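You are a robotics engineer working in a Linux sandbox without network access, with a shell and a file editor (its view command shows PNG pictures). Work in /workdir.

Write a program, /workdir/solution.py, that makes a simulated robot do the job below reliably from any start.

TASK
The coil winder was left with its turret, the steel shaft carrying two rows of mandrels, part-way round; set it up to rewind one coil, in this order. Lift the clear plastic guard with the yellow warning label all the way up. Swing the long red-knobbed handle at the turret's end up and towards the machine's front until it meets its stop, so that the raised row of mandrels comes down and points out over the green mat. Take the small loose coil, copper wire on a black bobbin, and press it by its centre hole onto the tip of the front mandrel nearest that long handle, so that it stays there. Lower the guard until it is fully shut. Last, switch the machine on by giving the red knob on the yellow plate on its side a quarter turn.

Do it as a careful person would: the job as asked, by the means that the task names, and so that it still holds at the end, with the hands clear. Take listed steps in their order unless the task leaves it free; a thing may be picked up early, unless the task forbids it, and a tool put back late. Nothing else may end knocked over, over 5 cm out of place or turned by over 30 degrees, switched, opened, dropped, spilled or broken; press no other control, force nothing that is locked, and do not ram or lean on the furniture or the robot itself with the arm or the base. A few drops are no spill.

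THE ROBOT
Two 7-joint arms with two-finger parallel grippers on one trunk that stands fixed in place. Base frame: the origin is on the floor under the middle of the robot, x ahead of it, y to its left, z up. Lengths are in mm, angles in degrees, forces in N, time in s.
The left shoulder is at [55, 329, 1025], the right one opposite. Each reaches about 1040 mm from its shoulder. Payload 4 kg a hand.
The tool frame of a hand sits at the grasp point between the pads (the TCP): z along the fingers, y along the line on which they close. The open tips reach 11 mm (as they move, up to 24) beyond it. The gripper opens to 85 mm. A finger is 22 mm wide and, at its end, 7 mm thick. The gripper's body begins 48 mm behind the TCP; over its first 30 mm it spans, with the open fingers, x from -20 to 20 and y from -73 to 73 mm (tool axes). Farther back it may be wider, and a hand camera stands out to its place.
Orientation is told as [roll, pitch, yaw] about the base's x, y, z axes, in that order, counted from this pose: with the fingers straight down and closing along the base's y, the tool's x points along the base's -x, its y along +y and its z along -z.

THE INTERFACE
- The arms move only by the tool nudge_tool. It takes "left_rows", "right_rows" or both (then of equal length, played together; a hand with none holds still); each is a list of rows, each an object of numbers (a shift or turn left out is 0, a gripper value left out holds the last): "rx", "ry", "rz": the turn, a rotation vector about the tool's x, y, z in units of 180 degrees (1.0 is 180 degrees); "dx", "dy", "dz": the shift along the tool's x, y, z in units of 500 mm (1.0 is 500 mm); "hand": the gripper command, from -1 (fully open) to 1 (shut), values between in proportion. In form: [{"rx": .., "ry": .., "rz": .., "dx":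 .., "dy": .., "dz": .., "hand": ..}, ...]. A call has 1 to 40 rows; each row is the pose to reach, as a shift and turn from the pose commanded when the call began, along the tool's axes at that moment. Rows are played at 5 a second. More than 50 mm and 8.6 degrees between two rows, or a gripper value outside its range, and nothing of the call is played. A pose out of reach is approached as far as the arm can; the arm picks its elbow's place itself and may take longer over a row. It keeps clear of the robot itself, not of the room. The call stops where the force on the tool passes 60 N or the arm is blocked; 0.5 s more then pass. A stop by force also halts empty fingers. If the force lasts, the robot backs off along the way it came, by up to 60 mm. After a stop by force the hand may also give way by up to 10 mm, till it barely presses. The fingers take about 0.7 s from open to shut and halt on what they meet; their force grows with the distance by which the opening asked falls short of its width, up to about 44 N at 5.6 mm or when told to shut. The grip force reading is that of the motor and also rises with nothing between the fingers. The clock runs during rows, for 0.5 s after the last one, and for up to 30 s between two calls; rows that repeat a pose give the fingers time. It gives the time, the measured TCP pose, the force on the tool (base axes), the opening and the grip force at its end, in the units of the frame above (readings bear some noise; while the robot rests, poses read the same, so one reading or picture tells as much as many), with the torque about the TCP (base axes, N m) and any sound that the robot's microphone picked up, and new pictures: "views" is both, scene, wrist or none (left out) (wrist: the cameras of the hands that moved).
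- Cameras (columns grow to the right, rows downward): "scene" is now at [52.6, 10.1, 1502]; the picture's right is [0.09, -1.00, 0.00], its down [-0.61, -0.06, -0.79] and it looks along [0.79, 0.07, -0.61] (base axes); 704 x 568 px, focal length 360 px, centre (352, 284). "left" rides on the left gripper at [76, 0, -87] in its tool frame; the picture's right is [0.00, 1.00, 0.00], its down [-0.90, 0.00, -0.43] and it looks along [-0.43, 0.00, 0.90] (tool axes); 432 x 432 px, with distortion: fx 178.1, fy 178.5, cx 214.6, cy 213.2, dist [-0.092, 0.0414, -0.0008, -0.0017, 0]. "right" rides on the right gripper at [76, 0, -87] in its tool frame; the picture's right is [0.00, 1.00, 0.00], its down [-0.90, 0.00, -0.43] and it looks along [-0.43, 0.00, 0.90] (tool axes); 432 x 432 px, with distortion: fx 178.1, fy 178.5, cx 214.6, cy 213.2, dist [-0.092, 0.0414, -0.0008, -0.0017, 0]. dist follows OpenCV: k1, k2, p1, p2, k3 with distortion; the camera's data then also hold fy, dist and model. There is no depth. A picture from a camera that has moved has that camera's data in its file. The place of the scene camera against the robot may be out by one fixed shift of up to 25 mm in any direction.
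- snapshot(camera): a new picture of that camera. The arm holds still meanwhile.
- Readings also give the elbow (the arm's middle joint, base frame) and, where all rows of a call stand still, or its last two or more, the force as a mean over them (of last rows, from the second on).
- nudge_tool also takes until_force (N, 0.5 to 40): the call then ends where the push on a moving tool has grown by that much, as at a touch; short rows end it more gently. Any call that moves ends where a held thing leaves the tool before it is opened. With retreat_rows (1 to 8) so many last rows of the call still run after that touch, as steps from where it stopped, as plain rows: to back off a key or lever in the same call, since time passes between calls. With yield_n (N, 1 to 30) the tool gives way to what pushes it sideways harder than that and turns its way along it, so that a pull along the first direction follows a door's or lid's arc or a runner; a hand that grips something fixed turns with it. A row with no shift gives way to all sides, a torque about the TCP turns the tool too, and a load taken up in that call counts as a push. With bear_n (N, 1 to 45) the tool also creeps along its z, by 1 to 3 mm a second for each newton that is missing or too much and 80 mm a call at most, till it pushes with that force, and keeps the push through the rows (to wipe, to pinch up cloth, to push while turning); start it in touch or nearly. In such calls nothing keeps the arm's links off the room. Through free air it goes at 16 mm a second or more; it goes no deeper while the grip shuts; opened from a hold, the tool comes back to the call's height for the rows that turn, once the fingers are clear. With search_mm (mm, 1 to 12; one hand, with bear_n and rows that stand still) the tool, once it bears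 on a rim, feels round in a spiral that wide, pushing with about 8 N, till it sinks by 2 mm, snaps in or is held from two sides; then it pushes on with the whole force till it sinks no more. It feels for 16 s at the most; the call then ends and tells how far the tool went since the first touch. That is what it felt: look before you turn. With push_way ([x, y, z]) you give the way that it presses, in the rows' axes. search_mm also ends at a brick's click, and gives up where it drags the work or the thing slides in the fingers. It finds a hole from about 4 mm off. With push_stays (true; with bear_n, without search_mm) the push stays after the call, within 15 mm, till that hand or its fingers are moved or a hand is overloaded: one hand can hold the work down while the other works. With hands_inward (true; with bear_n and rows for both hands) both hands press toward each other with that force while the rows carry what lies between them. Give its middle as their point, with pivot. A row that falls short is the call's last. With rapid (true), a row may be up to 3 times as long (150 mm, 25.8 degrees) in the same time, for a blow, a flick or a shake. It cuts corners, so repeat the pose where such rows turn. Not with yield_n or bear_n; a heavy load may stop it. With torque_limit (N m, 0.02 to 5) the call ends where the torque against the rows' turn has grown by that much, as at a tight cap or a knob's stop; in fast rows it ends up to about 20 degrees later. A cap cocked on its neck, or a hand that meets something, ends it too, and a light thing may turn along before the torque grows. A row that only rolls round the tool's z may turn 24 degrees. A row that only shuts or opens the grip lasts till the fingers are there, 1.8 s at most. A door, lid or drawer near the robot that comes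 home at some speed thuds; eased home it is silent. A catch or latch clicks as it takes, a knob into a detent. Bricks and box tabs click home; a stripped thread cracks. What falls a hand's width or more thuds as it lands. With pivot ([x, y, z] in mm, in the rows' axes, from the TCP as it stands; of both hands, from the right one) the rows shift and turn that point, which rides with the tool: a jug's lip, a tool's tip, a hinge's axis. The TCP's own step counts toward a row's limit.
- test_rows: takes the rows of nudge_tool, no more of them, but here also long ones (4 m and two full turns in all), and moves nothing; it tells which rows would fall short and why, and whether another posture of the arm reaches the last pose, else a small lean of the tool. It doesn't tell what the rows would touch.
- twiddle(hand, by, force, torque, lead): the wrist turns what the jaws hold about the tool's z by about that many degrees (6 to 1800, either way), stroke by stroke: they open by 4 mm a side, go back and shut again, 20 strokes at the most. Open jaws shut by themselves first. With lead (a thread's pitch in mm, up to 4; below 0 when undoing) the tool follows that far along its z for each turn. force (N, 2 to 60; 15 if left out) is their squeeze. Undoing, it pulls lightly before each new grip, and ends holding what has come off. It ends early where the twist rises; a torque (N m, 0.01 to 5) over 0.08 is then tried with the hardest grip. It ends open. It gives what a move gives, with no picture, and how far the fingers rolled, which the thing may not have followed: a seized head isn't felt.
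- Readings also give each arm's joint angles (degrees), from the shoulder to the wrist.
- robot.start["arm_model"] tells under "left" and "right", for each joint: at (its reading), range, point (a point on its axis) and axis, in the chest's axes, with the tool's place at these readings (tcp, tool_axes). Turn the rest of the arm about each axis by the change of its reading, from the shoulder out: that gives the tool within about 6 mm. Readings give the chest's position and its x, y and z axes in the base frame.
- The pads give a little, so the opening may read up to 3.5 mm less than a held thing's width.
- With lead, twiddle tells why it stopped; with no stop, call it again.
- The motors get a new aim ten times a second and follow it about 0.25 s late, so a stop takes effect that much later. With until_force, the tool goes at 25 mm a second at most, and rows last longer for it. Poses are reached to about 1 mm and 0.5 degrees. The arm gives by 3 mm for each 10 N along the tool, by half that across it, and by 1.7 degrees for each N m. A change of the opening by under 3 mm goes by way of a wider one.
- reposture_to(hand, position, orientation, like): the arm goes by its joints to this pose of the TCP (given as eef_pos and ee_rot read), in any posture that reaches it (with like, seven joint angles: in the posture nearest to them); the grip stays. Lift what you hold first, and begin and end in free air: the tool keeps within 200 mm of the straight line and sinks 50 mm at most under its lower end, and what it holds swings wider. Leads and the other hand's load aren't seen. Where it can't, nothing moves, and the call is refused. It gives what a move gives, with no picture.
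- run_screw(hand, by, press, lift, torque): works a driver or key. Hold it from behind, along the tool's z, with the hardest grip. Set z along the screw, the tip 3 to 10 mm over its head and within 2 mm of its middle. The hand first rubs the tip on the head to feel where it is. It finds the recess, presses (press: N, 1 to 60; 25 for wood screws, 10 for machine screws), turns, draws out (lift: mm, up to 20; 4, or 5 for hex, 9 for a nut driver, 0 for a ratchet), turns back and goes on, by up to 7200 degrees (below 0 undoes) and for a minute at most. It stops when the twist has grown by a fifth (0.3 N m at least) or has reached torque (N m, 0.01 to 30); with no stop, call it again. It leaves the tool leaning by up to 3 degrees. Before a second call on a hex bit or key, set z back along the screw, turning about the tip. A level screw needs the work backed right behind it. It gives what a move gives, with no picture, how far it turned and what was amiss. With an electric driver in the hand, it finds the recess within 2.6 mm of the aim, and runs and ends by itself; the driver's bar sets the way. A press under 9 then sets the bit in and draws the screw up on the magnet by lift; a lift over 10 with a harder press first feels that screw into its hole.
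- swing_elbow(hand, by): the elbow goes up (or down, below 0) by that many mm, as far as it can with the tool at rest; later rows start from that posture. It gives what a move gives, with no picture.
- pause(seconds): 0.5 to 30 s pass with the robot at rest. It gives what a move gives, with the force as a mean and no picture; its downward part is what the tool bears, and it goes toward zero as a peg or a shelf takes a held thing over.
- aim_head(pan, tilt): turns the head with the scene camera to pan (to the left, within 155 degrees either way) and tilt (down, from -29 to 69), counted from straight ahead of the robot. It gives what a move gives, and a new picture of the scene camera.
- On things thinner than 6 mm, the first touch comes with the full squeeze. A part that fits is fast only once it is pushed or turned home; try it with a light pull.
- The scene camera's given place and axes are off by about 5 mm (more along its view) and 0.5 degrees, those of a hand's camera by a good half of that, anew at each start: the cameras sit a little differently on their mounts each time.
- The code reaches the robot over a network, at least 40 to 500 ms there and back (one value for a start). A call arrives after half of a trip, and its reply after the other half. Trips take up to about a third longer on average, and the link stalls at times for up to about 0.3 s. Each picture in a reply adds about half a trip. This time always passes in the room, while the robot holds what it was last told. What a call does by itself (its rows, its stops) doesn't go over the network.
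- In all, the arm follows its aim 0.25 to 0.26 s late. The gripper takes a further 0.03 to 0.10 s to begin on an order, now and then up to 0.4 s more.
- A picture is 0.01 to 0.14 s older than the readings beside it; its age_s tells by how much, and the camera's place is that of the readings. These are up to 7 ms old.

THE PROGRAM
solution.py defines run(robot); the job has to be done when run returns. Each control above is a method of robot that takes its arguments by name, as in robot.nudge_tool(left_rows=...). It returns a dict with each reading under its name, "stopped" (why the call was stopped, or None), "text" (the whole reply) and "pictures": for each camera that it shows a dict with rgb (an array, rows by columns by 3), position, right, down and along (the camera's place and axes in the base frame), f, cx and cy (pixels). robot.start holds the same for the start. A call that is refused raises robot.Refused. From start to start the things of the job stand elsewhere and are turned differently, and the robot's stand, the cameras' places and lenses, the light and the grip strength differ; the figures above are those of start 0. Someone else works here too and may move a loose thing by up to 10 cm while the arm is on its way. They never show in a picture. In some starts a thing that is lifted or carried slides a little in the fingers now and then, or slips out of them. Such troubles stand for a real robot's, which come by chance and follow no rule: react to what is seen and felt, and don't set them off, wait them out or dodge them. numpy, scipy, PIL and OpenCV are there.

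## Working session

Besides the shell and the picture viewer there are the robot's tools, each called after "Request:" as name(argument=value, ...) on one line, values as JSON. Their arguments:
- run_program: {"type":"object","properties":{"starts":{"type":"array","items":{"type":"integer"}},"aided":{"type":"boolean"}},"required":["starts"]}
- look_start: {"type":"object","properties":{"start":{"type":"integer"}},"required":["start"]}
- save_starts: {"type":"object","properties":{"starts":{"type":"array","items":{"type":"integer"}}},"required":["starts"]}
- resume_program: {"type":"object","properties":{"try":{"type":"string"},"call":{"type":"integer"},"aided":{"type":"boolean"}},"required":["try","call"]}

Start 0 reads:
time: 0.0
left_eef_pos: [373.7, 335.5, 1129.3]
left_ee_rot: [0.0, -0.1, 0.0]
left_force: [-0.2, 0.9, -0.3]
left_wrist_torque: [-0.02, -0.03, -0.01]
left_width: 85.6
left_gripper_force: 0.0
left_joint angles: [-106.2, -13.5, -84.5, 89.8, -13.5, 91.4, -158.5]
left_elbow: [78.9, 227.2, 1430.8]
right_eef_pos: [373.9, -335.4, 1129.1]
right_ee_rot: [0.0, 0.0, 0.0]
right_force: [0.6, 0.0, -0.4]
right_wrist_torque: [0.0, -0.02, 0.02]
right_width: 85.2
right_gripper_force: 0.0
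right_joint angles: [104.3, -27.7, 70.1, 92.9, 26.1, 96.5, 146.7]
right_elbow: [118.0, -511.9, 1400.9]
chest position: [-0.2, -0.0, 1024.9]
chest axes: [[1.0, 0.0, 0.0], [0.0, 1.0, 0.0], [0.0, 0.0, 1.0]]
head pan, tilt: [5.3, 37.7]
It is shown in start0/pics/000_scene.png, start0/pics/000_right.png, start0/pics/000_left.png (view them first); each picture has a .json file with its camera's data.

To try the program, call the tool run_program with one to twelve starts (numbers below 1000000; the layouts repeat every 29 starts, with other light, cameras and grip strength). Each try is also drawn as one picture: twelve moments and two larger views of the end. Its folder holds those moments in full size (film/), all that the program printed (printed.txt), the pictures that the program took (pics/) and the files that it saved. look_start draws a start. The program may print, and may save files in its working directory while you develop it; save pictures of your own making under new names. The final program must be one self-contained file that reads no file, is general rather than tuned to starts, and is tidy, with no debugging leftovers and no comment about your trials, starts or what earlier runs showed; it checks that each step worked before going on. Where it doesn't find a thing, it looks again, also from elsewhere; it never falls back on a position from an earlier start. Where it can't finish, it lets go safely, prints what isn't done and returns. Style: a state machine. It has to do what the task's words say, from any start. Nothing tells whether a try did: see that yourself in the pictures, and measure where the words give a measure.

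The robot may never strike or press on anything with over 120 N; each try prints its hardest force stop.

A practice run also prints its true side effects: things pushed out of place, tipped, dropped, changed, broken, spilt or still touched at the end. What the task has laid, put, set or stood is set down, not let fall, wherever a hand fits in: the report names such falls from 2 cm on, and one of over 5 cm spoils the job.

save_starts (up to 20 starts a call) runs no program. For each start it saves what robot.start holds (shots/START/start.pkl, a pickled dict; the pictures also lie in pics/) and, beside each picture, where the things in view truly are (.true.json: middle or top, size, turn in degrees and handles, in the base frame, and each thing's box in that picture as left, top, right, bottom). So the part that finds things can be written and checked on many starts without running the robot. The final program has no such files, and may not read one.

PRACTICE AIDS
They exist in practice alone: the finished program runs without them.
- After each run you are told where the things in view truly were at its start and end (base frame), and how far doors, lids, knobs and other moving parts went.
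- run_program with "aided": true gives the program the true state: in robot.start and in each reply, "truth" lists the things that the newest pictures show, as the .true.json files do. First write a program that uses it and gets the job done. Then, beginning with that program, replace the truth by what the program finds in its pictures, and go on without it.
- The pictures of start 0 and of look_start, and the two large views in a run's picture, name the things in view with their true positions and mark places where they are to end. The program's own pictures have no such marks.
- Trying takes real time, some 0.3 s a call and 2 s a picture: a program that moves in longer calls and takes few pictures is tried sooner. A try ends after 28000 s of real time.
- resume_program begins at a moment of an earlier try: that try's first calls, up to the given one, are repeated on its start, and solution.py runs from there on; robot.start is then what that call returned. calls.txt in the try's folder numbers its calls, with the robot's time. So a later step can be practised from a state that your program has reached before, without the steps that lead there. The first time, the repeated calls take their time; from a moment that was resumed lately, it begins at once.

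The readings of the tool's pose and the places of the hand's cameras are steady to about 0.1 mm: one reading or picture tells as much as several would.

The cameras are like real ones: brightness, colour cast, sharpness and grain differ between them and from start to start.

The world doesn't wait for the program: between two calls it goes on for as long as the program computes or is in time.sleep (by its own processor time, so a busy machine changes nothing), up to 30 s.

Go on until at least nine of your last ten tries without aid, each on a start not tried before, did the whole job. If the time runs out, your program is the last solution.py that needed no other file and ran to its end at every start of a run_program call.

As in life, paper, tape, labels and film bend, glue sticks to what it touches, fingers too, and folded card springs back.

```bash
cd /workdir; ls -laR . | head -50; cat start0/pics/*.json; nproc; free -g; python3 --version; pip list 2>/dev/null
```

```text
.:
total 16
drwxr-xr-x  4 agent agent 4096 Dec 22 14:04 .
drwxr-xr-x 22 root  root  4096 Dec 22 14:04 ..
drwxr-xr-x  2 agent agent 4096 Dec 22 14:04 pics
drwxr-xr-x  3 agent agent 4096 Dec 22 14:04 start0

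./pics:
total 8
drwxr-xr-x 2 agent agent 4096 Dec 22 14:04 .
drwxr-xr-x 4 agent agent 4096 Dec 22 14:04 ..

./start0:
total 12
drwxr-xr-x 3 agent agent 4096 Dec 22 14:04 .
drwxr-xr-x 4 agent agent 4096 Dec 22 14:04 ..
drwxr-xr-x 2 agent agent 4096 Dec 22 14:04 pics

./start0/pics:
total 1008
drwxr-xr-x 2 agent agent   4096 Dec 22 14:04 .
drwxr-xr-x 3 agent agent   4096 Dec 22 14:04 ..
-rw-r--r-- 1 agent agent    273 Jan  1  1970 000_left.json
-rw-r--r-- 1 agent agent 223096 Jan  1  1970 000_left.png
-rw-r--r-- 1 agent agent    273 Jan  1  1970 000_right.json
-rw-r--r-- 1 agent agent 221271 Jan  1  1970 000_right.png
-rw-r--r-- 1 agent agent    192 Jan  1  1970 000_scene.json
-rw-r--r-- 1 agent agent 557750 Jan  1  1970 000_scene.png
{"position": [298.0, 335.3, 1215.7], "right": [0.0021, 1.0, 0.0007], "down": [0.9017, -0.0021, 0.4325], "along": [0.4325, -0.0003, -0.9017], "f": 178.1, "cx": 214.6, "cy": 213.2, "fy": 178.5, "dist": [-0.092, 0.0414, -0.0008, -0.0017, 0], "model": "radial", "age_s": 0.044}{"position": [297.6, -335.3, 1215.7], "right": [0.0026, 1.0, 0.001], "down": [0.9017, -0.0028, 0.4324], "along": [0.4324, -0.0002, -0.9017], "f": 178.1, "cx": 214.6, "cy": 213.2, "fy": 178.5, "dist": [-0.092, 0.0414, -0.0008, -0.0017, 0], "model": "radial", "age_s": 0.028}{"position": [52.6, 10.1, 1502.0], "right": [0.093, -0.9957, 0.0], "down": [-0.6092, -0.0569, -0.791], "along": [0.7875, 0.0736, -0.6118], "f": 360.1, "cx": 352.0, "cy": 284.0, "age_s": 0.017}2
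               total        used        free      shared  buff/cache   available
Mem:               3           0           3           0           0           3
Swap:              0           0           0
Python 3.13.15
```

View /workdir/start0/pics/000_scene.png

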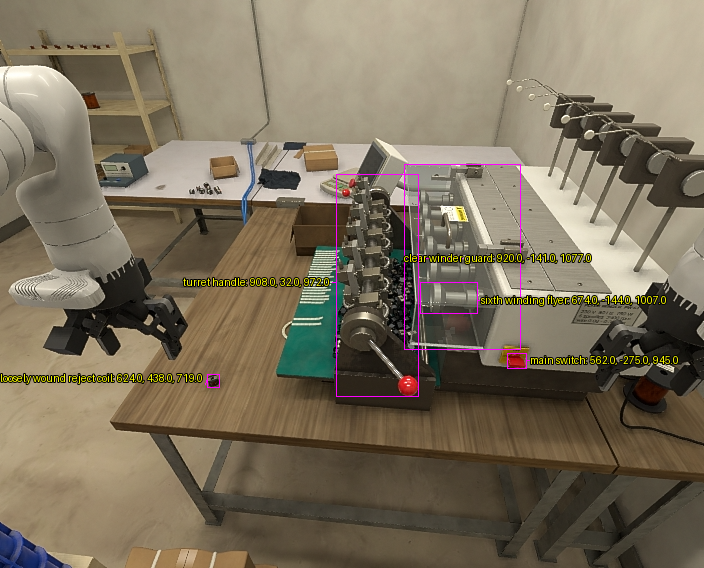

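View /workdir/start0/pics/000_right.png

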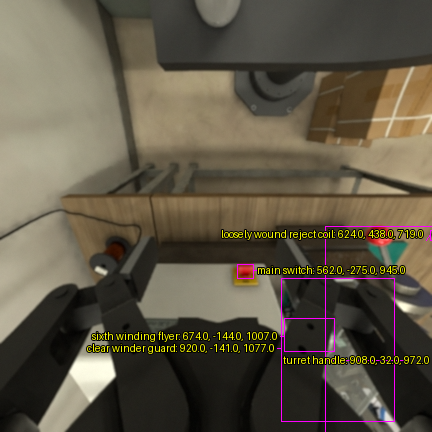

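View /workdir/start0/pics/000_left.png

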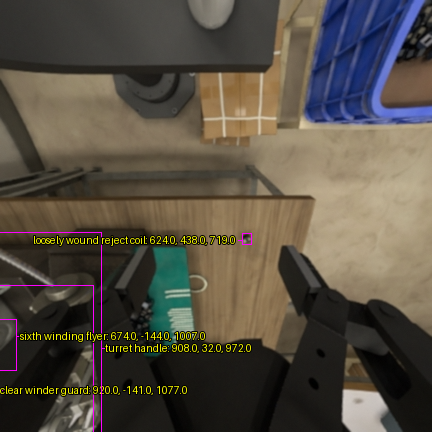

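Request:
save_starts(starts=[0,1,2,3,4,5,6,7,8,9,10,11,12,13,14,15,16,17,18,19])

```text
shots/0: start.pkl, pics/000_scene.true.json, pics/000_right.true.json, pics/000_left.true.json
shots/1: start.pkl, pics/000_scene.true.json, pics/000_right.true.json, pics/000_left.true.json
shots/2: start.pkl, pics/000_scene.true.json, pics/000_right.true.json, pics/000_left.true.json
shots/3: start.pkl, pics/000_scene.true.json, pics/000_right.true.json, pics/000_left.true.json
shots/4: start.pkl, pics/000_scene.true.json, pics/000_right.true.json, pics/000_left.true.json
shots/5: start.pkl, pics/000_scene.true.json, pics/000_right.true.json, pics/000_left.true.json
shots/6: start.pkl, pics/000_scene.true.json, pics/000_right.true.json, pics/000_left.true.json
shots/7: start.pkl, pics/000_scene.true.json, pics/000_right.true.json, pics/000_left.true.json
shots/8: start.pkl, pics/000_scene.true.json, pics/000_right.true.json, pics/000_left.true.json
shots/9: start.pkl, pics/000_scene.true.json, pics/000_right.true.json, pics/000_left.true.json
shots/10: start.pkl, pics/000_scene.true.json, pics/000_right.true.json, pics/000_left.true.json
shots/11: start.pkl, pics/000_scene.true.json, pics/000_right.true.json, pics/000_left.true.json
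shots/12: start.pkl, pics/000_scene.true.json, pics/000_right.true.json, pics/000_left.true.json
shots/13: start.pkl, pics/000_scene.true.json, pics/000_right.true.json, pics/000_left.true.json
shots/14: start.pkl, pics/000_scene.true.json, pics/000_right.true.json, pics/000_left.true.json
shots/15: start.pkl, pics/000_scene.true.json, pics/000_right.true.json, pics/000_left.true.json
shots/16: start.pkl, pics/000_scene.true.json, pics/000_right.true.json, pics/000_left.true.json
shots/17: start.pkl, pics/000_scene.true.json, pics/000_right.true.json, pics/000_left.true.json
shots/18: start.pkl, pics/000_scene.true.json, pics/000_right.true.json, pics/000_left.true.json
shots/19: start.pkl, pics/000_scene.true.json, pics/000_right.true.json, pics/000_left.true.json
```

Request:
look_start(start=1)

```text
time: 0.0
left_eef_pos: [373.9, 335.3, 1129.4]
left_ee_rot: [0.0, -0.1, 0.0]
left_force: [0.2, 0.7, -0.9]
left_wrist_torque: [-0.01, 0.03, 0.0]
left_width: 85.4
left_gripper_force: 0.1
left_joint angles: [-106.2, -13.5, -84.5, 89.8, -13.5, 91.4, -158.5]
left_elbow: [78.5, 225.7, 1427.6]
right_eef_pos: [373.9, -335.5, 1129.3]
right_ee_rot: [0.0, 0.0, 0.0]
right_force: [-0.2, 0.7, 1.0]
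right_wrist_torque: [-0.01, 0.01, 0.02]
right_width: 85.0
right_gripper_force: 0.0
right_joint angles: [104.3, -27.7, 70.1, 92.9, 26.1, 96.5, 146.7]
right_elbow: [117.7, -509.1, 1398.8]
chest position: [0.2, 0.2, 1024.7]
chest axes: [[1.0, 0.0, 0.0], [0.0, 1.0, 0.0], [0.0, 0.0, 1.0]]
head pan, tilt: [-2.9, 32.9]
pictures: runs/002_start1/pics/000_scene.png, runs/002_start1/pics/000_right.png, runs/002_start1/pics/000_left.png
```

```bash
cd /workdir; cat shots/0/pics/000_scene.true.json; echo; cat shots/1/pics/000_scene.true.json; echo; cat shots/1/pics/000_left.true.json; python3 -c "
import pickle
d=pickle.load(open('shots/0/start.pkl','rb'))
for k,v in d.items():
    if k=='pictures':
        for c,p in v.items():
            print(c,{kk:(vv if kk!='rgb' else vv.shape) for kk,vv in p.items()})
    else: print(k,repr(v))
"; python3 -c "
import cv2,scipy,numpy;print(cv2.__version__,scipy.__version__,numpy.__version__)"; python3 -c "import matplotlib"; python3 -c "import sklearn"; python3 -c "import torch"; which gcc g++ cc
```

```text
{"time_s": 0.0, "things": [{"name": "clear winder guard", "centre": [920.0, -141.0, 1077.0], "handles": [[800.0, -140.0, 1124.0]], "moves": "turns", "axis": [1.0, 0.0, 0.0], "pivot": [900.0, -260.0, 1122.0], "now": -0.0, "shut_open": [0.0, 100.0], "box": [404, 164, 520, 349]}, {"name": "turret handle", "centre": [908.0, 32.0, 972.0], "handles": [[459.0, -55.0, 975.0]], "moves": "turns", "axis": [1.0, 0.0, 0.0], "pivot": [900.0, 34.0, 972.0], "now": 80.0, "shut_open": [0.0, 180.0], "box": [336, 174, 418, 396]}, {"name": "loosely wound reject coil", "centre": [624.0, 438.0, 719.0], "size": [26.0, 24.0, 19.0], "yaw": 118.0, "tilt": 0, "foot_top_z": [710.0, 729.0], "box": [207, 374, 219, 387]}, {"name": "sixth side A mandrel", "top": [674.0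, 85.0, 1083.0], "size": [8.0, 19.0], "yaw": -180.0}, {"name": "main switch", "centre": [562.0, -275.0, 945.0], "handles": [[555.0, -275.0, 945.0]], "moves": "turns", "axis": [1.0, 0.0, 0.0], "pivot": [573.0, -275.0, 945.0], "now": 0.0, "shut_open": [0.0, 90.0], "box": [507, 353, 526, 368]}, {"name": "sixth winding flyer", "centre": [674.0, -144.0, 1007.0], "moves": "turns", "axis": [0.0, -1.0, 0.0], "pivot": [674.0, -110.0, 1007.0], "now": 0.0, "shut_open": [0.0, 360.0], "box": [420, 282, 477, 313]}]}
{"time_s": 0.0, "things": [{"name": "clear winder guard", "centre": [970.0, -141.0, 1077.0], "handles": [[850.0, -140.0, 1124.0]], "moves": "turns", "axis": [1.0, 0.0, 0.0], "pivot": [950.0, -260.0, 1122.0], "now": -0.0, "shut_open": [0.0, 100.0], "box": [352, 209, 442, 351]}, {"name": "turret handle", "centre": [958.0, 32.0, 972.0], "handles": [[509.0, -55.0, 975.0]], "moves": "turns", "axis": [1.0, 0.0, 0.0], "pivot": [950.0, 34.0, 972.0], "now": 80.0, "shut_open": [0.0, 180.0], "box": [303, 219, 376, 393]}, {"name": "loosely wound reject coil", "centre": [670.0, 414.0, 719.0], "size": [26.0, 24.0, 19.0], "yaw": 51.0, "tilt": 0, "foot_top_z": [710.0, 729.0], "box": [202, 396, 213, 408]}, {"name": "sixth side A mandrel", "top": [724.0, 85.0, 1083.0], "size": [8.0, 19.0], "yaw": -180.0}, {"name": "main switch", "centre": [612.0, -275.0, 945.0], "handles": [[605.0, -275.0, 945.0]], "moves": "turns", "axis": [1.0, 0.0, 0.0], "pivot": [623.0, -275.0, 945.0], "now": 0.0, "shut_open": [0.0, 90.0], "box": [442, 350, 456, 361]}, {"name": "sixth winding flyer", "centre": [724.0, -144.0, 1007.0], "moves": "turns", "axis": [0.0, -1.0, 0.0], "pivot": [724.0, -110.0, 1007.0], "now": 0.0, "shut_open": [0.0, 360.0], "box": [372, 300, 415, 324]}]}
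{"time_s": 0.0, "things": [{"name": "clear winder guard", "centre": [970.0, -141.0, 1077.0], "handles": [[850.0, -140.0, 1124.0]], "moves": "turns", "axis": [1.0, 0.0, 0.0], "pivot": [950.0, -260.0, 1122.0], "now": -0.0, "shut_open": [0.0, 100.0], "box": [-69, 300, 44, 496]}, {"name": "turret handle", "centre": [958.0, 32.0, 972.0], "handles": [[509.0, -55.0, 975.0]], "moves": "turns", "axis": [1.0, 0.0, 0.0], "pivot": [950.0, 34.0, 972.0], "now": 80.0, "shut_open": [0.0, 180.0], "box": [-55, 253, 88, 457]}, {"name": "loosely wound reject coil", "centre": [670.0, 414.0, 719.0], "size": [26.0, 24.0, 19.0], "yaw": 51.0, "tilt": 0, "foot_top_z": [710.0, 729.0], "box": [234, 244, 242, 254]}, {"name": "sixth side A mandrel", "top": [724.0, 85.0, 1083.0], "size": [8.0, 19.0], "yaw": -180.0}, {"name": "main switch", "centre": [612.0, -275.0, 945.0], "handles": [[605.0, -275.0, 945.0]], "moves": "turns", "axis": [1.0, 0.0, 0.0], "pivot": [623.0, -275.0, 945.0], "now": 0.0, "shut_open": [0.0, 90.0]}, {"name": "sixth winding flyer", "centre": [724.0, -144.0, 1007.0], "moves": "turns", "axis": [0.0, -1.0, 0.0], "pivot": [724.0, -110.0, 1007.0], "now": 0.0, "shut_open": [0.0, 360.0], "box": [-28, 341, -6, 361]}]}stopped None
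text 'time: 0.0\nleft_eef_pos: [373.7, 335.5, 1129.3]\nleft_ee_rot: [0.0, -0.1, 0.0]\nleft_force: [-0.2, 0.9, -0.3]\nleft_wrist_torque: [-0.02, -0.03, -0.01]\nleft_width: 85.6\nleft_gripper_force: 0.0\nleft_joint angles: [-106.2, -13.5, -84.5, 89.8, -13.5, 91.4, -158.5]\nleft_elbow: [78.9, 227.2, 1430.8]\nright_eef_pos: [373.9, -335.4, 1129.1]\nright_ee_rot: [0.0, 0.0, 0.0]\nright_force: [0.6, 0.0, -0.4]\nright_wrist_torque: [0.0, -0.02, 0.02]\nright_width: 85.2\nright_gripper_force: 0.0\nright_joint angles: [104.3, -27.7, 70.1, 92.9, 26.1, 96.5, 146.7]\nright_elbow: [118.0, -511.9, 1400.9]\nchest position: [-0.2, -0.0, 1024.9]\nchest axes: [[1.0, 0.0, 0.0], [0.0, 1.0, 0.0], [0.0, 0.0, 1.0]]\nhead pan, tilt: [5.3, 37.7]'
time 0.0
left_eef_pos [373.7, 335.5, 1129.3]
left_ee_rot [0.0, -0.1, 0.0]
left_force [-0.2, 0.9, -0.3]
left_wrist_torque [-0.02, -0.03, -0.01]
left_width 85.6
left_gripper_force 0.0
left_joint angles [-106.2, -13.5, -84.5, 89.8, -13.5, 91.4, -158.5]
left_elbow [78.9, 227.2, 1430.8]
right_eef_pos [373.9, -335.4, 1129.1]
right_ee_rot [0.0, 0.0, 0.0]
right_force [0.6, 0.0, -0.4]
right_wrist_torque [0.0, -0.02, 0.02]
right_width 85.2
right_gripper_force 0.0
right_joint angles [104.3, -27.7, 70.1, 92.9, 26.1, 96.5, 146.7]
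right_elbow [118.0, -511.9, 1400.9]
chest position [-0.2, -0.0, 1024.9]
chest axes [[1.0, 0.0, 0.0], [0.0, 1.0, 0.0], [0.0, 0.0, 1.0]]
head pan, tilt [5.3, 37.7]
scene {'position': array([  52.6,   10.1, 1502. ]), 'right': array([ 0.093 , -0.9957,  0.    ]), 'down': array([-0.6092, -0.0569, -0.791 ]), 'along': array([ 0.7875,  0.0736, -0.6118]), 'f': 360.1, 'cx': 352.0, 'cy': 284.0, 'age_s': 0.017, 'rgb': (568, 704, 3)}
right {'position': array([ 297.6, -335.3, 1215.7]), 'right': array([0.0026, 1.    , 0.001 ]), 'down': array([ 0.9017, -0.0028,  0.4324]), 'along': array([ 4.324e-01, -2.000e-04, -9.017e-01]), 'f': 178.1, 'cx': 214.6, 'cy': 213.2, 'fy': 178.5, 'dist': array([-0.092 ,  0.0414, -0.0008, -0.0017,  0.    ]), 'model': 'radial', 'age_s': 0.028, 'rgb': (432, 432, 3)}
left {'position': array([ 298. ,  335.3, 1215.7]), 'right': array([2.1e-03, 1.0e+00, 7.0e-04]), 'down': array([ 0.9017, -0.0021,  0.4325]), 'along': array([ 4.325e-01, -3.000e-04, -9.017e-01]), 'f': 178.1, 'cx': 214.6, 'cy': 213.2, 'fy': 178.5, 'dist': array([-0.092 ,  0.0414, -0.0008, -0.0017,  0.    ]), 'model': 'radial', 'age_s': 0.044, 'rgb': (432, 432, 3)}
arm_model {'left': {'at': [-106.18, -13.52, -84.54, 89.83, -13.47, 91.39, -158.55], 'range': [[-175.0, 175.0], [-126.0, 126.0], [-175.0, 175.0], [2.0, 145.0], [-175.0, 175.0], [-117.0, 117.0], [-175.0, 175.0]], 'point': [[60.0, 330.0, -128.4], [54.8, 328.5, 0.0], [62.4, 279.5, 204.6], [78.4, 226.5, 407.6], [274.7, 296.9, 411.4], [373.3, 335.5, 414.1], [373.5, 335.3, 246.6]], 'axis': [[0.0, 0.0, -1.0], [-0.9604, -0.2786, 0.0], [0.0651, -0.2245, 0.9723], [-0.361, 0.9031, 0.2327], [0.9305, 0.3655, 0.0252], [-0.3656, 0.9308, -0.0002], [0.001, 0.0002, -1.0]], 'slides': [False, False, False, False, False, False, False], 'tcp': [373.7, 335.4, 104.6],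 'tool_axes': [[-1.0, 0.0002, -0.001], [0.0002, 1.0, 0.0002], [0.001, 0.0002, -1.0]]}, 'right': {'at': [104.27, -27.67, 70.13, 92.86, 26.1, 96.47, 146.67], 'range': [[-175.0, 175.0], [-126.0, 126.0], [-175.0, 175.0], [2.0, 145.0], [-175.0, 175.0], [-117.0, 117.0], [-175.0, 175.0]], 'point': [[60.0, -330.0, -128.4], [65.2, -328.7, 0.0], [95.5, -421.8, 186.3], [116.2, -511.9, 375.4], [285.8, -393.6, 401.9], [373.7, -335.7, 413.9], [373.8, -335.5, 246.4]], 'axis': [[0.0, 0.0, 1.0], [-0.9691, -0.2465, 0.0], [-0.1145, 0.4501, -0.8856], [-0.5348, 0.7234, 0.4368], [-0.8304, -0.5454, -0.1135], [-0.5489, 0.8359, -0.0004], [-0.0009, -0.0001, 1.0]], 'slides': [False, False, False, False, False, False, False], 'tcp': [373.9, -335.5, 104.4], 'tool_axes': [[-1.0, 0.0007, -0.0009], [0.0007, 1.0, 0.0001], [0.0009, 0.0001, -1.0]]}}
4.12.0 1.16.1 2.3.5Traceback (most recent call last):
  File "<string>", line 1, in <module>
    import matplotlib
ModuleNotFoundError: No module named 'matplotlib'
Traceback (most recent call last):
  File "<string>", line 1, in <module>
    import sklearn
ModuleNotFoundError: No module named 'sklearn'
Traceback (most recent call last):
  File "<string>", line 1, in <module>
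    import torch
ModuleNotFoundError: No module named 'torch'
which: no gcc in (/usr/local/sbin:/usr/local/bin:/usr/sbin:/usr/bin:/sbin:/bin)
which: no g++ in (/usr/local/sbin:/usr/local/bin:/usr/sbin:/usr/bin:/sbin:/bin)
which: no cc in (/usr/local/sbin:/usr/local/bin:/usr/sbin:/usr/bin:/sbin:/bin)
```

View /workdir/runs/002_start1/pics/000_scene.png

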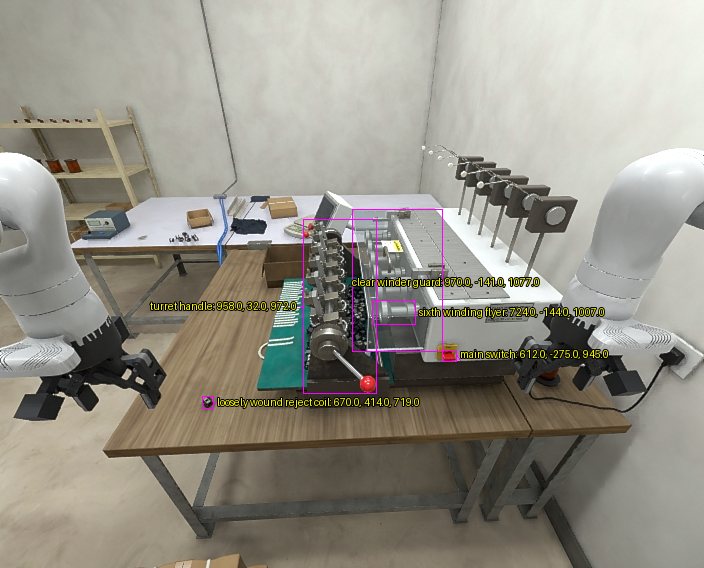

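Request:
save_starts(starts=[20,21,22,23,24,25,26,27,28,29,30,31,32,33,34,35,36,37,38,39])

```text
shots/20: start.pkl, pics/000_scene.true.json, pics/000_right.true.json, pics/000_left.true.json
shots/21: start.pkl, pics/000_scene.true.json, pics/000_right.true.json, pics/000_left.true.json
shots/22: start.pkl, pics/000_scene.true.json, pics/000_right.true.json, pics/000_left.true.json
shots/23: start.pkl, pics/000_scene.true.json, pics/000_right.true.json, pics/000_left.true.json
shots/24: start.pkl, pics/000_scene.true.json, pics/000_right.true.json, pics/000_left.true.json
shots/25: start.pkl, pics/000_scene.true.json, pics/000_right.true.json, pics/000_left.true.json
shots/26: start.pkl, pics/000_scene.true.json, pics/000_right.true.json, pics/000_left.true.json
shots/27: start.pkl, pics/000_scene.true.json, pics/000_right.true.json, pics/000_left.true.json
shots/28: start.pkl, pics/000_scene.true.json, pics/000_right.true.json, pics/000_left.true.json
shots/29: start.pkl, pics/000_scene.true.json, pics/000_right.true.json, pics/000_left.true.json
shots/30: start.pkl, pics/000_scene.true.json, pics/000_right.true.json, pics/000_left.true.json
shots/31: start.pkl, pics/000_scene.true.json, pics/000_right.true.json, pics/000_left.true.json
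shots/32: start.pkl, pics/000_scene.true.json, pics/000_right.true.json, pics/000_left.true.json
shots/33: start.pkl, pics/000_scene.true.json, pics/000_right.true.json, pics/000_left.true.json
shots/34: start.pkl, pics/000_scene.true.json, pics/000_right.true.json, pics/000_left.true.json
shots/35: start.pkl, pics/000_scene.true.json, pics/000_right.true.json, pics/000_left.true.json
shots/36: start.pkl, pics/000_scene.true.json, pics/000_right.true.json, pics/000_left.true.json
shots/37: start.pkl, pics/000_scene.true.json, pics/000_right.true.json, pics/000_left.true.json
shots/38: start.pkl, pics/000_scene.true.json, pics/000_right.true.json, pics/000_left.true.json
shots/39: start.pkl, pics/000_scene.true.json, pics/000_right.true.json, pics/000_left.true.json
```

```bash
cd /workdir; cat > tab.py <<'E'
import json,pickle
for s in range(40):
    t=json.load(open(f'shots/{s}/pics/000_scene.true.json'))['things']
    d=pickle.load(open(f'shots/{s}/start.pkl','rb'))
    T={x['name']:x for x in t}
    g=T.get('clear winder guard');h=T.get('turret handle');c=T.get('loosely wound reject coil');m=T.get('sixth side A mandrel');w=T.get('main switch')
    print(s,'gp',g['pivot'],g['axis'],'gh',g['handles'][0],'| h',h['handles'][0],h['now'],'| c',c and (c['centre'],c['yaw'],c['tilt'],c['size']),'| m',m and m['top'],'| sw',w and w['pivot'],d['head pan, tilt'],round(d['pictures']['scene']['f']), [n for n in T if n not in ('clear winder guard','turret handle','loosely wound reject coil','sixth side A mandrel','main switch','sixth winding flyer')])
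E
python3 tab.py
```

```text
0 gp [900.0, -260.0, 1122.0] [1.0, 0.0, 0.0] gh [800.0, -140.0, 1124.0] | h [459.0, -55.0, 975.0] 80.0 | c ([624.0, 438.0, 719.0], 118.0, 0, [26.0, 24.0, 19.0]) | m [674.0, 85.0, 1083.0] | sw [573.0, -275.0, 945.0] [5.3, 37.7] 360 []
1 gp [950.0, -260.0, 1122.0] [1.0, 0.0, 0.0] gh [850.0, -140.0, 1124.0] | h [509.0, -55.0, 975.0] 80.0 | c ([670.0, 414.0, 719.0], 51.0, 0, [26.0, 24.0, 19.0]) | m [724.0, 85.0, 1083.0] | sw [623.0, -275.0, 945.0] [-2.9, 32.9] 300 []
2 gp [900.0, -210.0, 1122.0] [1.0, 0.0, 0.0] gh [800.0, -90.0, 1124.0] | h [459.0, -5.0, 975.0] 80.0 | c ([617.0, 316.0, 719.0], 43.0, 0, [26.0, 24.0, 19.0]) | m [674.0, 135.0, 1083.0] | sw [573.0, -225.0, 945.0] [1.9, 40.6] 350 []
3 gp [900.0, -210.0, 1122.0] [1.0, 0.0, 0.0] gh [800.0, -90.0, 1124.0] | h [459.0, -5.0, 975.0] 80.0 | c ([624.0, 410.0, 719.0], -44.0, 0, [26.0, 24.0, 19.0]) | m [674.0, 135.0, 1083.0] | sw [573.0, -225.0, 945.0] [0.2, 40.5] 311 []
4 gp [900.0, -260.0, 1122.0] [1.0, 0.0, 0.0] gh [800.0, -140.0, 1124.0] | h [459.0, -55.0, 975.0] 80.0 | c ([606.0, 403.0, 719.0], 73.0, 0, [26.0, 24.0, 19.0]) | m [674.0, 85.0, 1083.0] | sw [573.0, -275.0, 945.0] [-0.3, 38.8] 265 []
5 gp [900.0, -160.0, 1122.0] [1.0, 0.0, 0.0] gh [800.0, -40.0, 1124.0] | h [459.0, 45.0, 975.0] 80.0 | c ([587.0, 258.0, 719.0], -153.0, 0, [26.0, 24.0, 19.0]) | m [674.0, 185.0, 1083.0] | sw [573.0, -175.0, 945.0] [8.0, 41.4] 364 []
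6 gp [900.0, -210.0, 1122.0] [1.0, 0.0, 0.0] gh [800.0, -90.0, 1124.0] | h [459.0, -5.0, 975.0] 80.0 | c ([587.0, 441.0, 719.0], 9.0, 0, [26.0, 24.0, 19.0]) | m [674.0, 135.0, 1083.0] | sw [573.0, -225.0, 945.0] [-0.3, 45.8] 282 []
7 gp [900.0, -210.0, 1122.0] [1.0, 0.0, 0.0] gh [800.0, -90.0, 1124.0] | h [459.0, -5.0, 975.0] 80.0 | c ([584.0, 475.0, 719.0], -144.0, 0, [26.0, 24.0, 19.0]) | m [674.0, 135.0, 1083.0] | sw [573.0, -225.0, 945.0] [10.4, 38.1] 340 []
8 gp [900.0, -260.0, 1122.0] [1.0, 0.0, 0.0] gh [800.0, -140.0, 1124.0] | h [459.0, -55.0, 975.0] 80.0 | c ([596.0, 304.0, 719.0], -109.0, 0, [26.0, 24.0, 19.0]) | m [674.0, 85.0, 1083.0] | sw [573.0, -275.0, 945.0] [-5.4, 36.2] 326 []
9 gp [950.0, -260.0, 1122.0] [1.0, 0.0, 0.0] gh [850.0, -140.0, 1124.0] | h [509.0, -55.0, 975.0] 80.0 | c ([663.0, 323.0, 719.0], -157.0, 0, [26.0, 24.0, 19.0]) | m [724.0, 85.0, 1083.0] | sw [623.0, -275.0, 945.0] [1.9, 35.5] 360 []
10 gp [523.0, -750.0, 1122.0] [0.71, -0.71, 0.0] gh [537.0, -594.0, 1124.0] | h [356.0, -293.0, 975.0] 80.0 | c ([699.0, -177.0, 719.0], 56.0, 0, [26.0, 24.0, 19.0]) | m [607.0, -346.0, 1083.0] | sw [281.0, -529.0, 945.0] [-45.1, 40.8] 351 ['fifth winding flyer', 'fourth winding flyer', 'coil winder cord', 'low wire spool', 'coil winder plug']
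11 gp [950.0, -210.0, 1122.0] [1.0, 0.0, 0.0] gh [850.0, -90.0, 1124.0] | h [509.0, -5.0, 975.0] 80.0 | c ([673.0, 409.0, 719.0], 140.0, 0, [26.0, 24.0, 19.0]) | m [724.0, 135.0, 1083.0] | sw [623.0, -225.0, 945.0] [2.4, 31.5] 288 []
12 gp [900.0, -210.0, 1122.0] [1.0, 0.0, 0.0] gh [800.0, -90.0, 1124.0] | h [459.0, -5.0, 975.0] 80.0 | c ([583.0, 427.0, 719.0], 80.0, 0, [26.0, 24.0, 19.0]) | m [674.0, 135.0, 1083.0] | sw [573.0, -225.0, 945.0] [5.8, 44.5] 327 []
13 gp [453.0, -820.0, 1122.0] [0.71, -0.71, 0.0] gh [467.0, -665.0, 1124.0] | h [285.0, -364.0, 975.0] 80.0 | c ([686.0, -181.0, 719.0], 6.0, 0, [26.0, 24.0, 19.0]) | m [536.0, -417.0, 1083.0] | sw [211.0, -600.0, 945.0] [-46.6, 42.5] 323 ['fifth winding flyer', 'fourth winding flyer', 'empty bobbin']
14 gp [900.0, -210.0, 1122.0] [1.0, 0.0, 0.0] gh [800.0, -90.0, 1124.0] | h [459.0, -5.0, 975.0] 80.0 | c ([588.0, 253.0, 719.0], 55.0, 0, [26.0, 24.0, 19.0]) | m [674.0, 135.0, 1083.0] | sw [573.0, -225.0, 945.0] [-4.1, 36.0] 348 []
15 gp [950.0, -160.0, 1122.0] [1.0, 0.0, 0.0] gh [850.0, -40.0, 1124.0] | h [509.0, 45.0, 975.0] 80.0 | c ([671.0, 422.0, 719.0], -142.0, 0, [26.0, 24.0, 19.0]) | m [724.0, 185.0, 1083.0] | sw [623.0, -175.0, 945.0] [11.0, 43.3] 347 []
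16 gp [950.0, -160.0, 1122.0] [1.0, 0.0, 0.0] gh [850.0, -40.0, 1124.0] | h [509.0, 45.0, 975.0] 80.0 | c ([643.0, 361.0, 719.0], 5.0, 0, [26.0, 24.0, 19.0]) | m [724.0, 185.0, 1083.0] | sw [623.0, -175.0, 945.0] [-0.1, 44.0] 272 []
17 gp [950.0, -160.0, 1122.0] [1.0, 0.0, 0.0] gh [850.0, -40.0, 1124.0] | h [509.0, 45.0, 975.0] 80.0 | c ([641.0, 429.0, 719.0], -61.0, 0, [26.0, 24.0, 19.0]) | m [724.0, 185.0, 1083.0] | sw [623.0, -175.0, 945.0] [-2.3, 38.0] 314 []
18 gp [900.0, -160.0, 1122.0] [1.0, 0.0, 0.0] gh [800.0, -40.0, 1124.0] | h [459.0, 45.0, 975.0] 80.0 | c ([601.0, 397.0, 719.0], -133.0, 0, [26.0, 24.0, 19.0]) | m [674.0, 185.0, 1083.0] | sw [573.0, -175.0, 945.0] [4.3, 36.5] 365 []
19 gp [900.0, -210.0, 1122.0] [1.0, 0.0, 0.0] gh [800.0, -90.0, 1124.0] | h [459.0, -5.0, 975.0] 80.0 | c ([624.0, 378.0, 719.0], -25.0, 0, [26.0, 24.0, 19.0]) | m [674.0, 135.0, 1083.0] | sw [573.0, -225.0, 945.0] [5.2, 40.9] 325 []
20 gp [950.0, -160.0, 1122.0] [1.0, 0.0, 0.0] gh [850.0, -40.0, 1124.0] | h [509.0, 45.0, 975.0] 80.0 | c ([671.0, 469.0, 719.0], -25.0, 0, [26.0, 24.0, 19.0]) | m [724.0, 185.0, 1083.0] | sw [623.0, -175.0, 945.0] [3.7, 32.6] 281 []
21 gp [900.0, -160.0, 1122.0] [1.0, 0.0, 0.0] gh [800.0, -40.0, 1124.0] | h [459.0, 45.0, 975.0] 80.0 | c ([602.0, 549.0, 719.0], 70.0, 0, [26.0, 24.0, 19.0]) | m [674.0, 185.0, 1083.0] | sw [573.0, -175.0, 945.0] [4.7, 43.6] 283 []
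22 gp [900.0, -260.0, 1122.0] [1.0, 0.0, 0.0] gh [800.0, -140.0, 1124.0] | h [459.0, -55.0, 975.0] 80.0 | c ([606.0, 346.0, 719.0], 169.0, 0, [26.0, 24.0, 19.0]) | m [674.0, 85.0, 1083.0] | sw [573.0, -275.0, 945.0] [1.7, 36.4] 336 []
23 gp [950.0, -210.0, 1122.0] [1.0, 0.0, 0.0] gh [850.0, -90.0, 1124.0] | h [509.0, -5.0, 975.0] 80.0 | c ([640.0, 497.0, 719.0], 139.0, 0, [26.0, 24.0, 19.0]) | m [724.0, 135.0, 1083.0] | sw [623.0, -225.0, 945.0] [12.5, 33.6] 299 []
24 gp [900.0, -160.0, 1122.0] [1.0, 0.0, 0.0] gh [800.0, -40.0, 1124.0] | h [459.0, 45.0, 975.0] 80.0 | c ([604.0, 392.0, 719.0], 0.0, 0, [26.0, 24.0, 19.0]) | m [674.0, 185.0, 1083.0] | sw [573.0, -175.0, 945.0] [12.2, 40.7] 270 []
25 gp [900.0, -160.0, 1122.0] [1.0, 0.0, 0.0] gh [800.0, -40.0, 1124.0] | h [459.0, 45.0, 975.0] 80.0 | c ([615.0, 383.0, 719.0], -163.0, 0, [26.0, 24.0, 19.0]) | m [674.0, 185.0, 1083.0] | sw [573.0, -175.0, 945.0] [3.6, 36.8] 351 []
26 gp [900.0, -160.0, 1122.0] [1.0, 0.0, 0.0] gh [800.0, -40.0, 1124.0] | h [459.0, 45.0, 975.0] 80.0 | c ([588.0, 444.0, 719.0], 19.0, 0, [26.0, 24.0, 19.0]) | m [674.0, 185.0, 1083.0] | sw [573.0, -175.0, 945.0] [4.1, 36.7] 346 []
27 gp [950.0, -260.0, 1122.0] [1.0, 0.0, 0.0] gh [850.0, -140.0, 1124.0] | h [509.0, -55.0, 975.0] 80.0 | c ([638.0, 227.0, 719.0], 103.0, 0, [26.0, 24.0, 19.0]) | m [724.0, 85.0, 1083.0] | sw [623.0, -275.0, 945.0] [-8.3, 39.7] 337 []
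28 gp [950.0, -210.0, 1122.0] [1.0, 0.0, 0.0] gh [850.0, -90.0, 1124.0] | h [509.0, -5.0, 975.0] 80.0 | c ([662.0, 413.0, 719.0], -32.0, 0, [26.0, 24.0, 19.0]) | m [724.0, 135.0, 1083.0] | sw [623.0, -225.0, 945.0] [0.9, 35.9] 349 []
29 gp [900.0, -260.0, 1122.0] [1.0, 0.0, 0.0] gh [800.0, -140.0, 1124.0] | h [459.0, -55.0, 975.0] 80.0 | c ([624.0, 438.0, 719.0], 118.0, 0, [26.0, 24.0, 19.0]) | m [674.0, 85.0, 1083.0] | sw [573.0, -275.0, 945.0] [2.3, 43.2] 308 []
30 gp [950.0, -260.0, 1122.0] [1.0, 0.0, 0.0] gh [850.0, -140.0, 1124.0] | h [509.0, -55.0, 975.0] 80.0 | c ([670.0, 414.0, 719.0], 51.0, 0, [26.0, 24.0, 19.0]) | m [724.0, 85.0, 1083.0] | sw [623.0, -275.0, 945.0] [-6.0, 40.5] 341 []
31 gp [900.0, -210.0, 1122.0] [1.0, 0.0, 0.0] gh [800.0, -90.0, 1124.0] | h [459.0, -5.0, 975.0] 80.0 | c ([617.0, 316.0, 719.0], 43.0, 0, [26.0, 24.0, 19.0]) | m [674.0, 135.0, 1083.0] | sw [573.0, -225.0, 945.0] [-0.6, 39.6] 336 []
32 gp [900.0, -210.0, 1122.0] [1.0, 0.0, 0.0] gh [800.0, -90.0, 1124.0] | h [459.0, -5.0, 975.0] 80.0 | c ([624.0, 410.0, 719.0], -44.0, 0, [26.0, 24.0, 19.0]) | m [674.0, 135.0, 1083.0] | sw [573.0, -225.0, 945.0] [8.1, 42.3] 340 []
33 gp [900.0, -260.0, 1122.0] [1.0, 0.0, 0.0] gh [800.0, -140.0, 1124.0] | h [459.0, -55.0, 975.0] 80.0 | c ([606.0, 403.0, 719.0], 73.0, 0, [26.0, 24.0, 19.0]) | m [674.0, 85.0, 1083.0] | sw [573.0, -275.0, 945.0] [-1.3, 41.5] 352 []
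34 gp [900.0, -160.0, 1122.0] [1.0, 0.0, 0.0] gh [800.0, -40.0, 1124.0] | h [459.0, 45.0, 975.0] 80.0 | c ([587.0, 258.0, 719.0], -153.0, 0, [26.0, 24.0, 19.0]) | m [674.0, 185.0, 1083.0] | sw [573.0, -175.0, 945.0] [8.7, 43.4] 267 []
35 gp [900.0, -210.0, 1122.0] [1.0, 0.0, 0.0] gh [800.0, -90.0, 1124.0] | h [459.0, -5.0, 975.0] 80.0 | c ([587.0, 441.0, 719.0], 9.0, 0, [26.0, 24.0, 19.0]) | m [674.0, 135.0, 1083.0] | sw [573.0, -225.0, 945.0] [-0.1, 40.3] 306 []
36 gp [900.0, -210.0, 1122.0] [1.0, 0.0, 0.0] gh [800.0, -90.0, 1124.0] | h [459.0, -5.0, 975.0] 80.0 | c ([584.0, 475.0, 719.0], -144.0, 0, [26.0, 24.0, 19.0]) | m [674.0, 135.0, 1083.0] | sw [573.0, -225.0, 945.0] [5.8, 45.7] 322 []
37 gp [900.0, -260.0, 1122.0] [1.0, 0.0, 0.0] gh [800.0, -140.0, 1124.0] | h [459.0, -55.0, 975.0] 80.0 | c ([596.0, 304.0, 719.0], -109.0, 0, [26.0, 24.0, 19.0]) | m [674.0, 85.0, 1083.0] | sw [573.0, -275.0, 945.0] [1.2, 43.7] 289 []
38 gp [950.0, -260.0, 1122.0] [1.0, 0.0, 0.0] gh [850.0, -140.0, 1124.0] | h [509.0, -55.0, 975.0] 80.0 | c ([663.0, 323.0, 719.0], -157.0, 0, [26.0, 24.0, 19.0]) | m [724.0, 85.0, 1083.0] | sw [623.0, -275.0, 945.0] [-0.6, 34.1] 300 []
39 gp [523.0, -750.0, 1122.0] [0.71, -0.71, 0.0] gh [537.0, -594.0, 1124.0] | h [356.0, -293.0, 975.0] 80.0 | c ([699.0, -177.0, 719.0], 56.0, 0, [26.0, 24.0, 19.0]) | m [607.0, -346.0, 1083.0] | sw [281.0, -529.0, 945.0] [-37.4, 44.5] 286 ['fifth winding flyer', 'coil winder cord', 'fourth winding flyer', 'coil winder plug', 'low wire spool']
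```

```bash
cd /workdir; mkdir -p v; cat > crop.py <<'E'
import sys,cv2
f,x0,y0,x1,y1,s,o=sys.argv[1],*map(int,sys.argv[2:7]),sys.argv[7]
im=cv2.imread(f)[y0:y1,x0:x1]
cv2.imwrite(o,cv2.resize(im,None,fx=s,fy=s,interpolation=cv2.INTER_CUBIC))
E
ls shots/0/pics; python3 crop.py shots/0/pics/000_scene.png 260 130 620 430 3 v/a.png; python3 crop.py shots/10/pics/000_scene.png 0 0 704 568 2 v/b.png;python3 crop.py shots/13/pics/000_scene.png 0 0 704 568 2 v/c.png; cat shots/10/pics/000_scene.true.json
```

```text
000_left.json
000_left.png
000_left.true.json
000_right.json
000_right.png
000_right.true.json
000_scene.json
000_scene.png
000_scene.true.json
{"time_s": 0.0, "things": [{"name": "clear winder guard", "centre": [621.0, -680.0, 1077.0], "handles": [[537.0, -594.0, 1124.0]], "moves": "turns", "axis": [0.71, -0.71, 0.0], "pivot": [523.0, -750.0, 1122.0], "now": -0.0, "shut_open": [0.0, 100.0], "box": [313, 142, 417, 320]}, {"name": "turret handle", "centre": [735.0, -548.0, 972.0], "handles": [[356.0, -293.0, 975.0]], "moves": "turns", "axis": [0.71, -0.71, 0.0], "pivot": [731.0, -542.0, 972.0], "now": 80.0, "shut_open": [0.0, 180.0], "box": [241, 154, 321, 369]}, {"name": "loosely wound reject coil", "centre": [699.0, -177.0, 719.0], "size": [26.0, 24.0, 19.0], "yaw": 56.0, "tilt": 0, "foot_top_z": [710.0, 729.0], "box": [194, 365, 206, 378]}, {"name": "sixth side A mandrel", "top": [607.0, -346.0, 1083.0], "size": [8.0, 19.0], "yaw": 135.0}, {"name": "main switch", "centre": [273.0, -521.0, 945.0], "handles": [[269.0, -516.0, 945.0]], "moves": "turns", "axis": [0.71, -0.71, 0.0], "pivot": [281.0, -529.0, 945.0], "now": 0.0, "shut_open": [0.0, 90.0], "box": [411, 321, 427, 334]}, {"name": "sixth winding flyer", "centre": [446.0, -507.0, 1007.0], "moves": "turns", "axis":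 [-0.71, -0.71, 0.0], "pivot": [470.0, -484.0, 1007.0], "now": 0.0, "shut_open": [0.0, 360.0], "box": [330, 258, 382, 288]}, {"name": "fifth winding flyer", "centre": [516.0, -578.0, 1007.0], "moves": "turns", "axis": [-0.71, -0.71, 0.0], "pivot": [540.0, -554.0, 1007.0], "now": 0.0, "shut_open": [0.0, 360.0], "box": [331, 234, 379, 259]}, {"name": "fourth winding flyer", "centre": [587.0, -649.0, 1007.0], "moves": "turns", "axis": [-0.71, -0.71, 0.0], "pivot": [611.0, -625.0, 1007.0], "now": 0.0, "shut_open": [0.0, 360.0], "box": [334, 213, 376, 236]}, {"name": "coil winder cord", "centre": [-33.0, -828.0, 779.0], "corners": [[-161.0, -904.0, 791.0], [104.0, -745.0, 920.0], [99.0, -742.0, 855.0], [-161.0, -904.0, 784.0]], "top_z": 920.0, "box": [557, 347, 689, 400]}, {"name": "low wire spool", "centre": [66.0, -887.0, 764.0], "size": [92.0, 92.0, 100.0], "yaw": 10.0, "tilt": 0, "foot_top_z": [714.0, 814.0]}, {"name": "coil winder plug", "centre": [-161.0, -910.0, 950.0], "size": [36.0, 40.0, 43.0], "yaw": 135.0, "tilt": 90, "foot_top_z": [930.0, 970.0], "box": [685, 324, 704, 349]}]}
```

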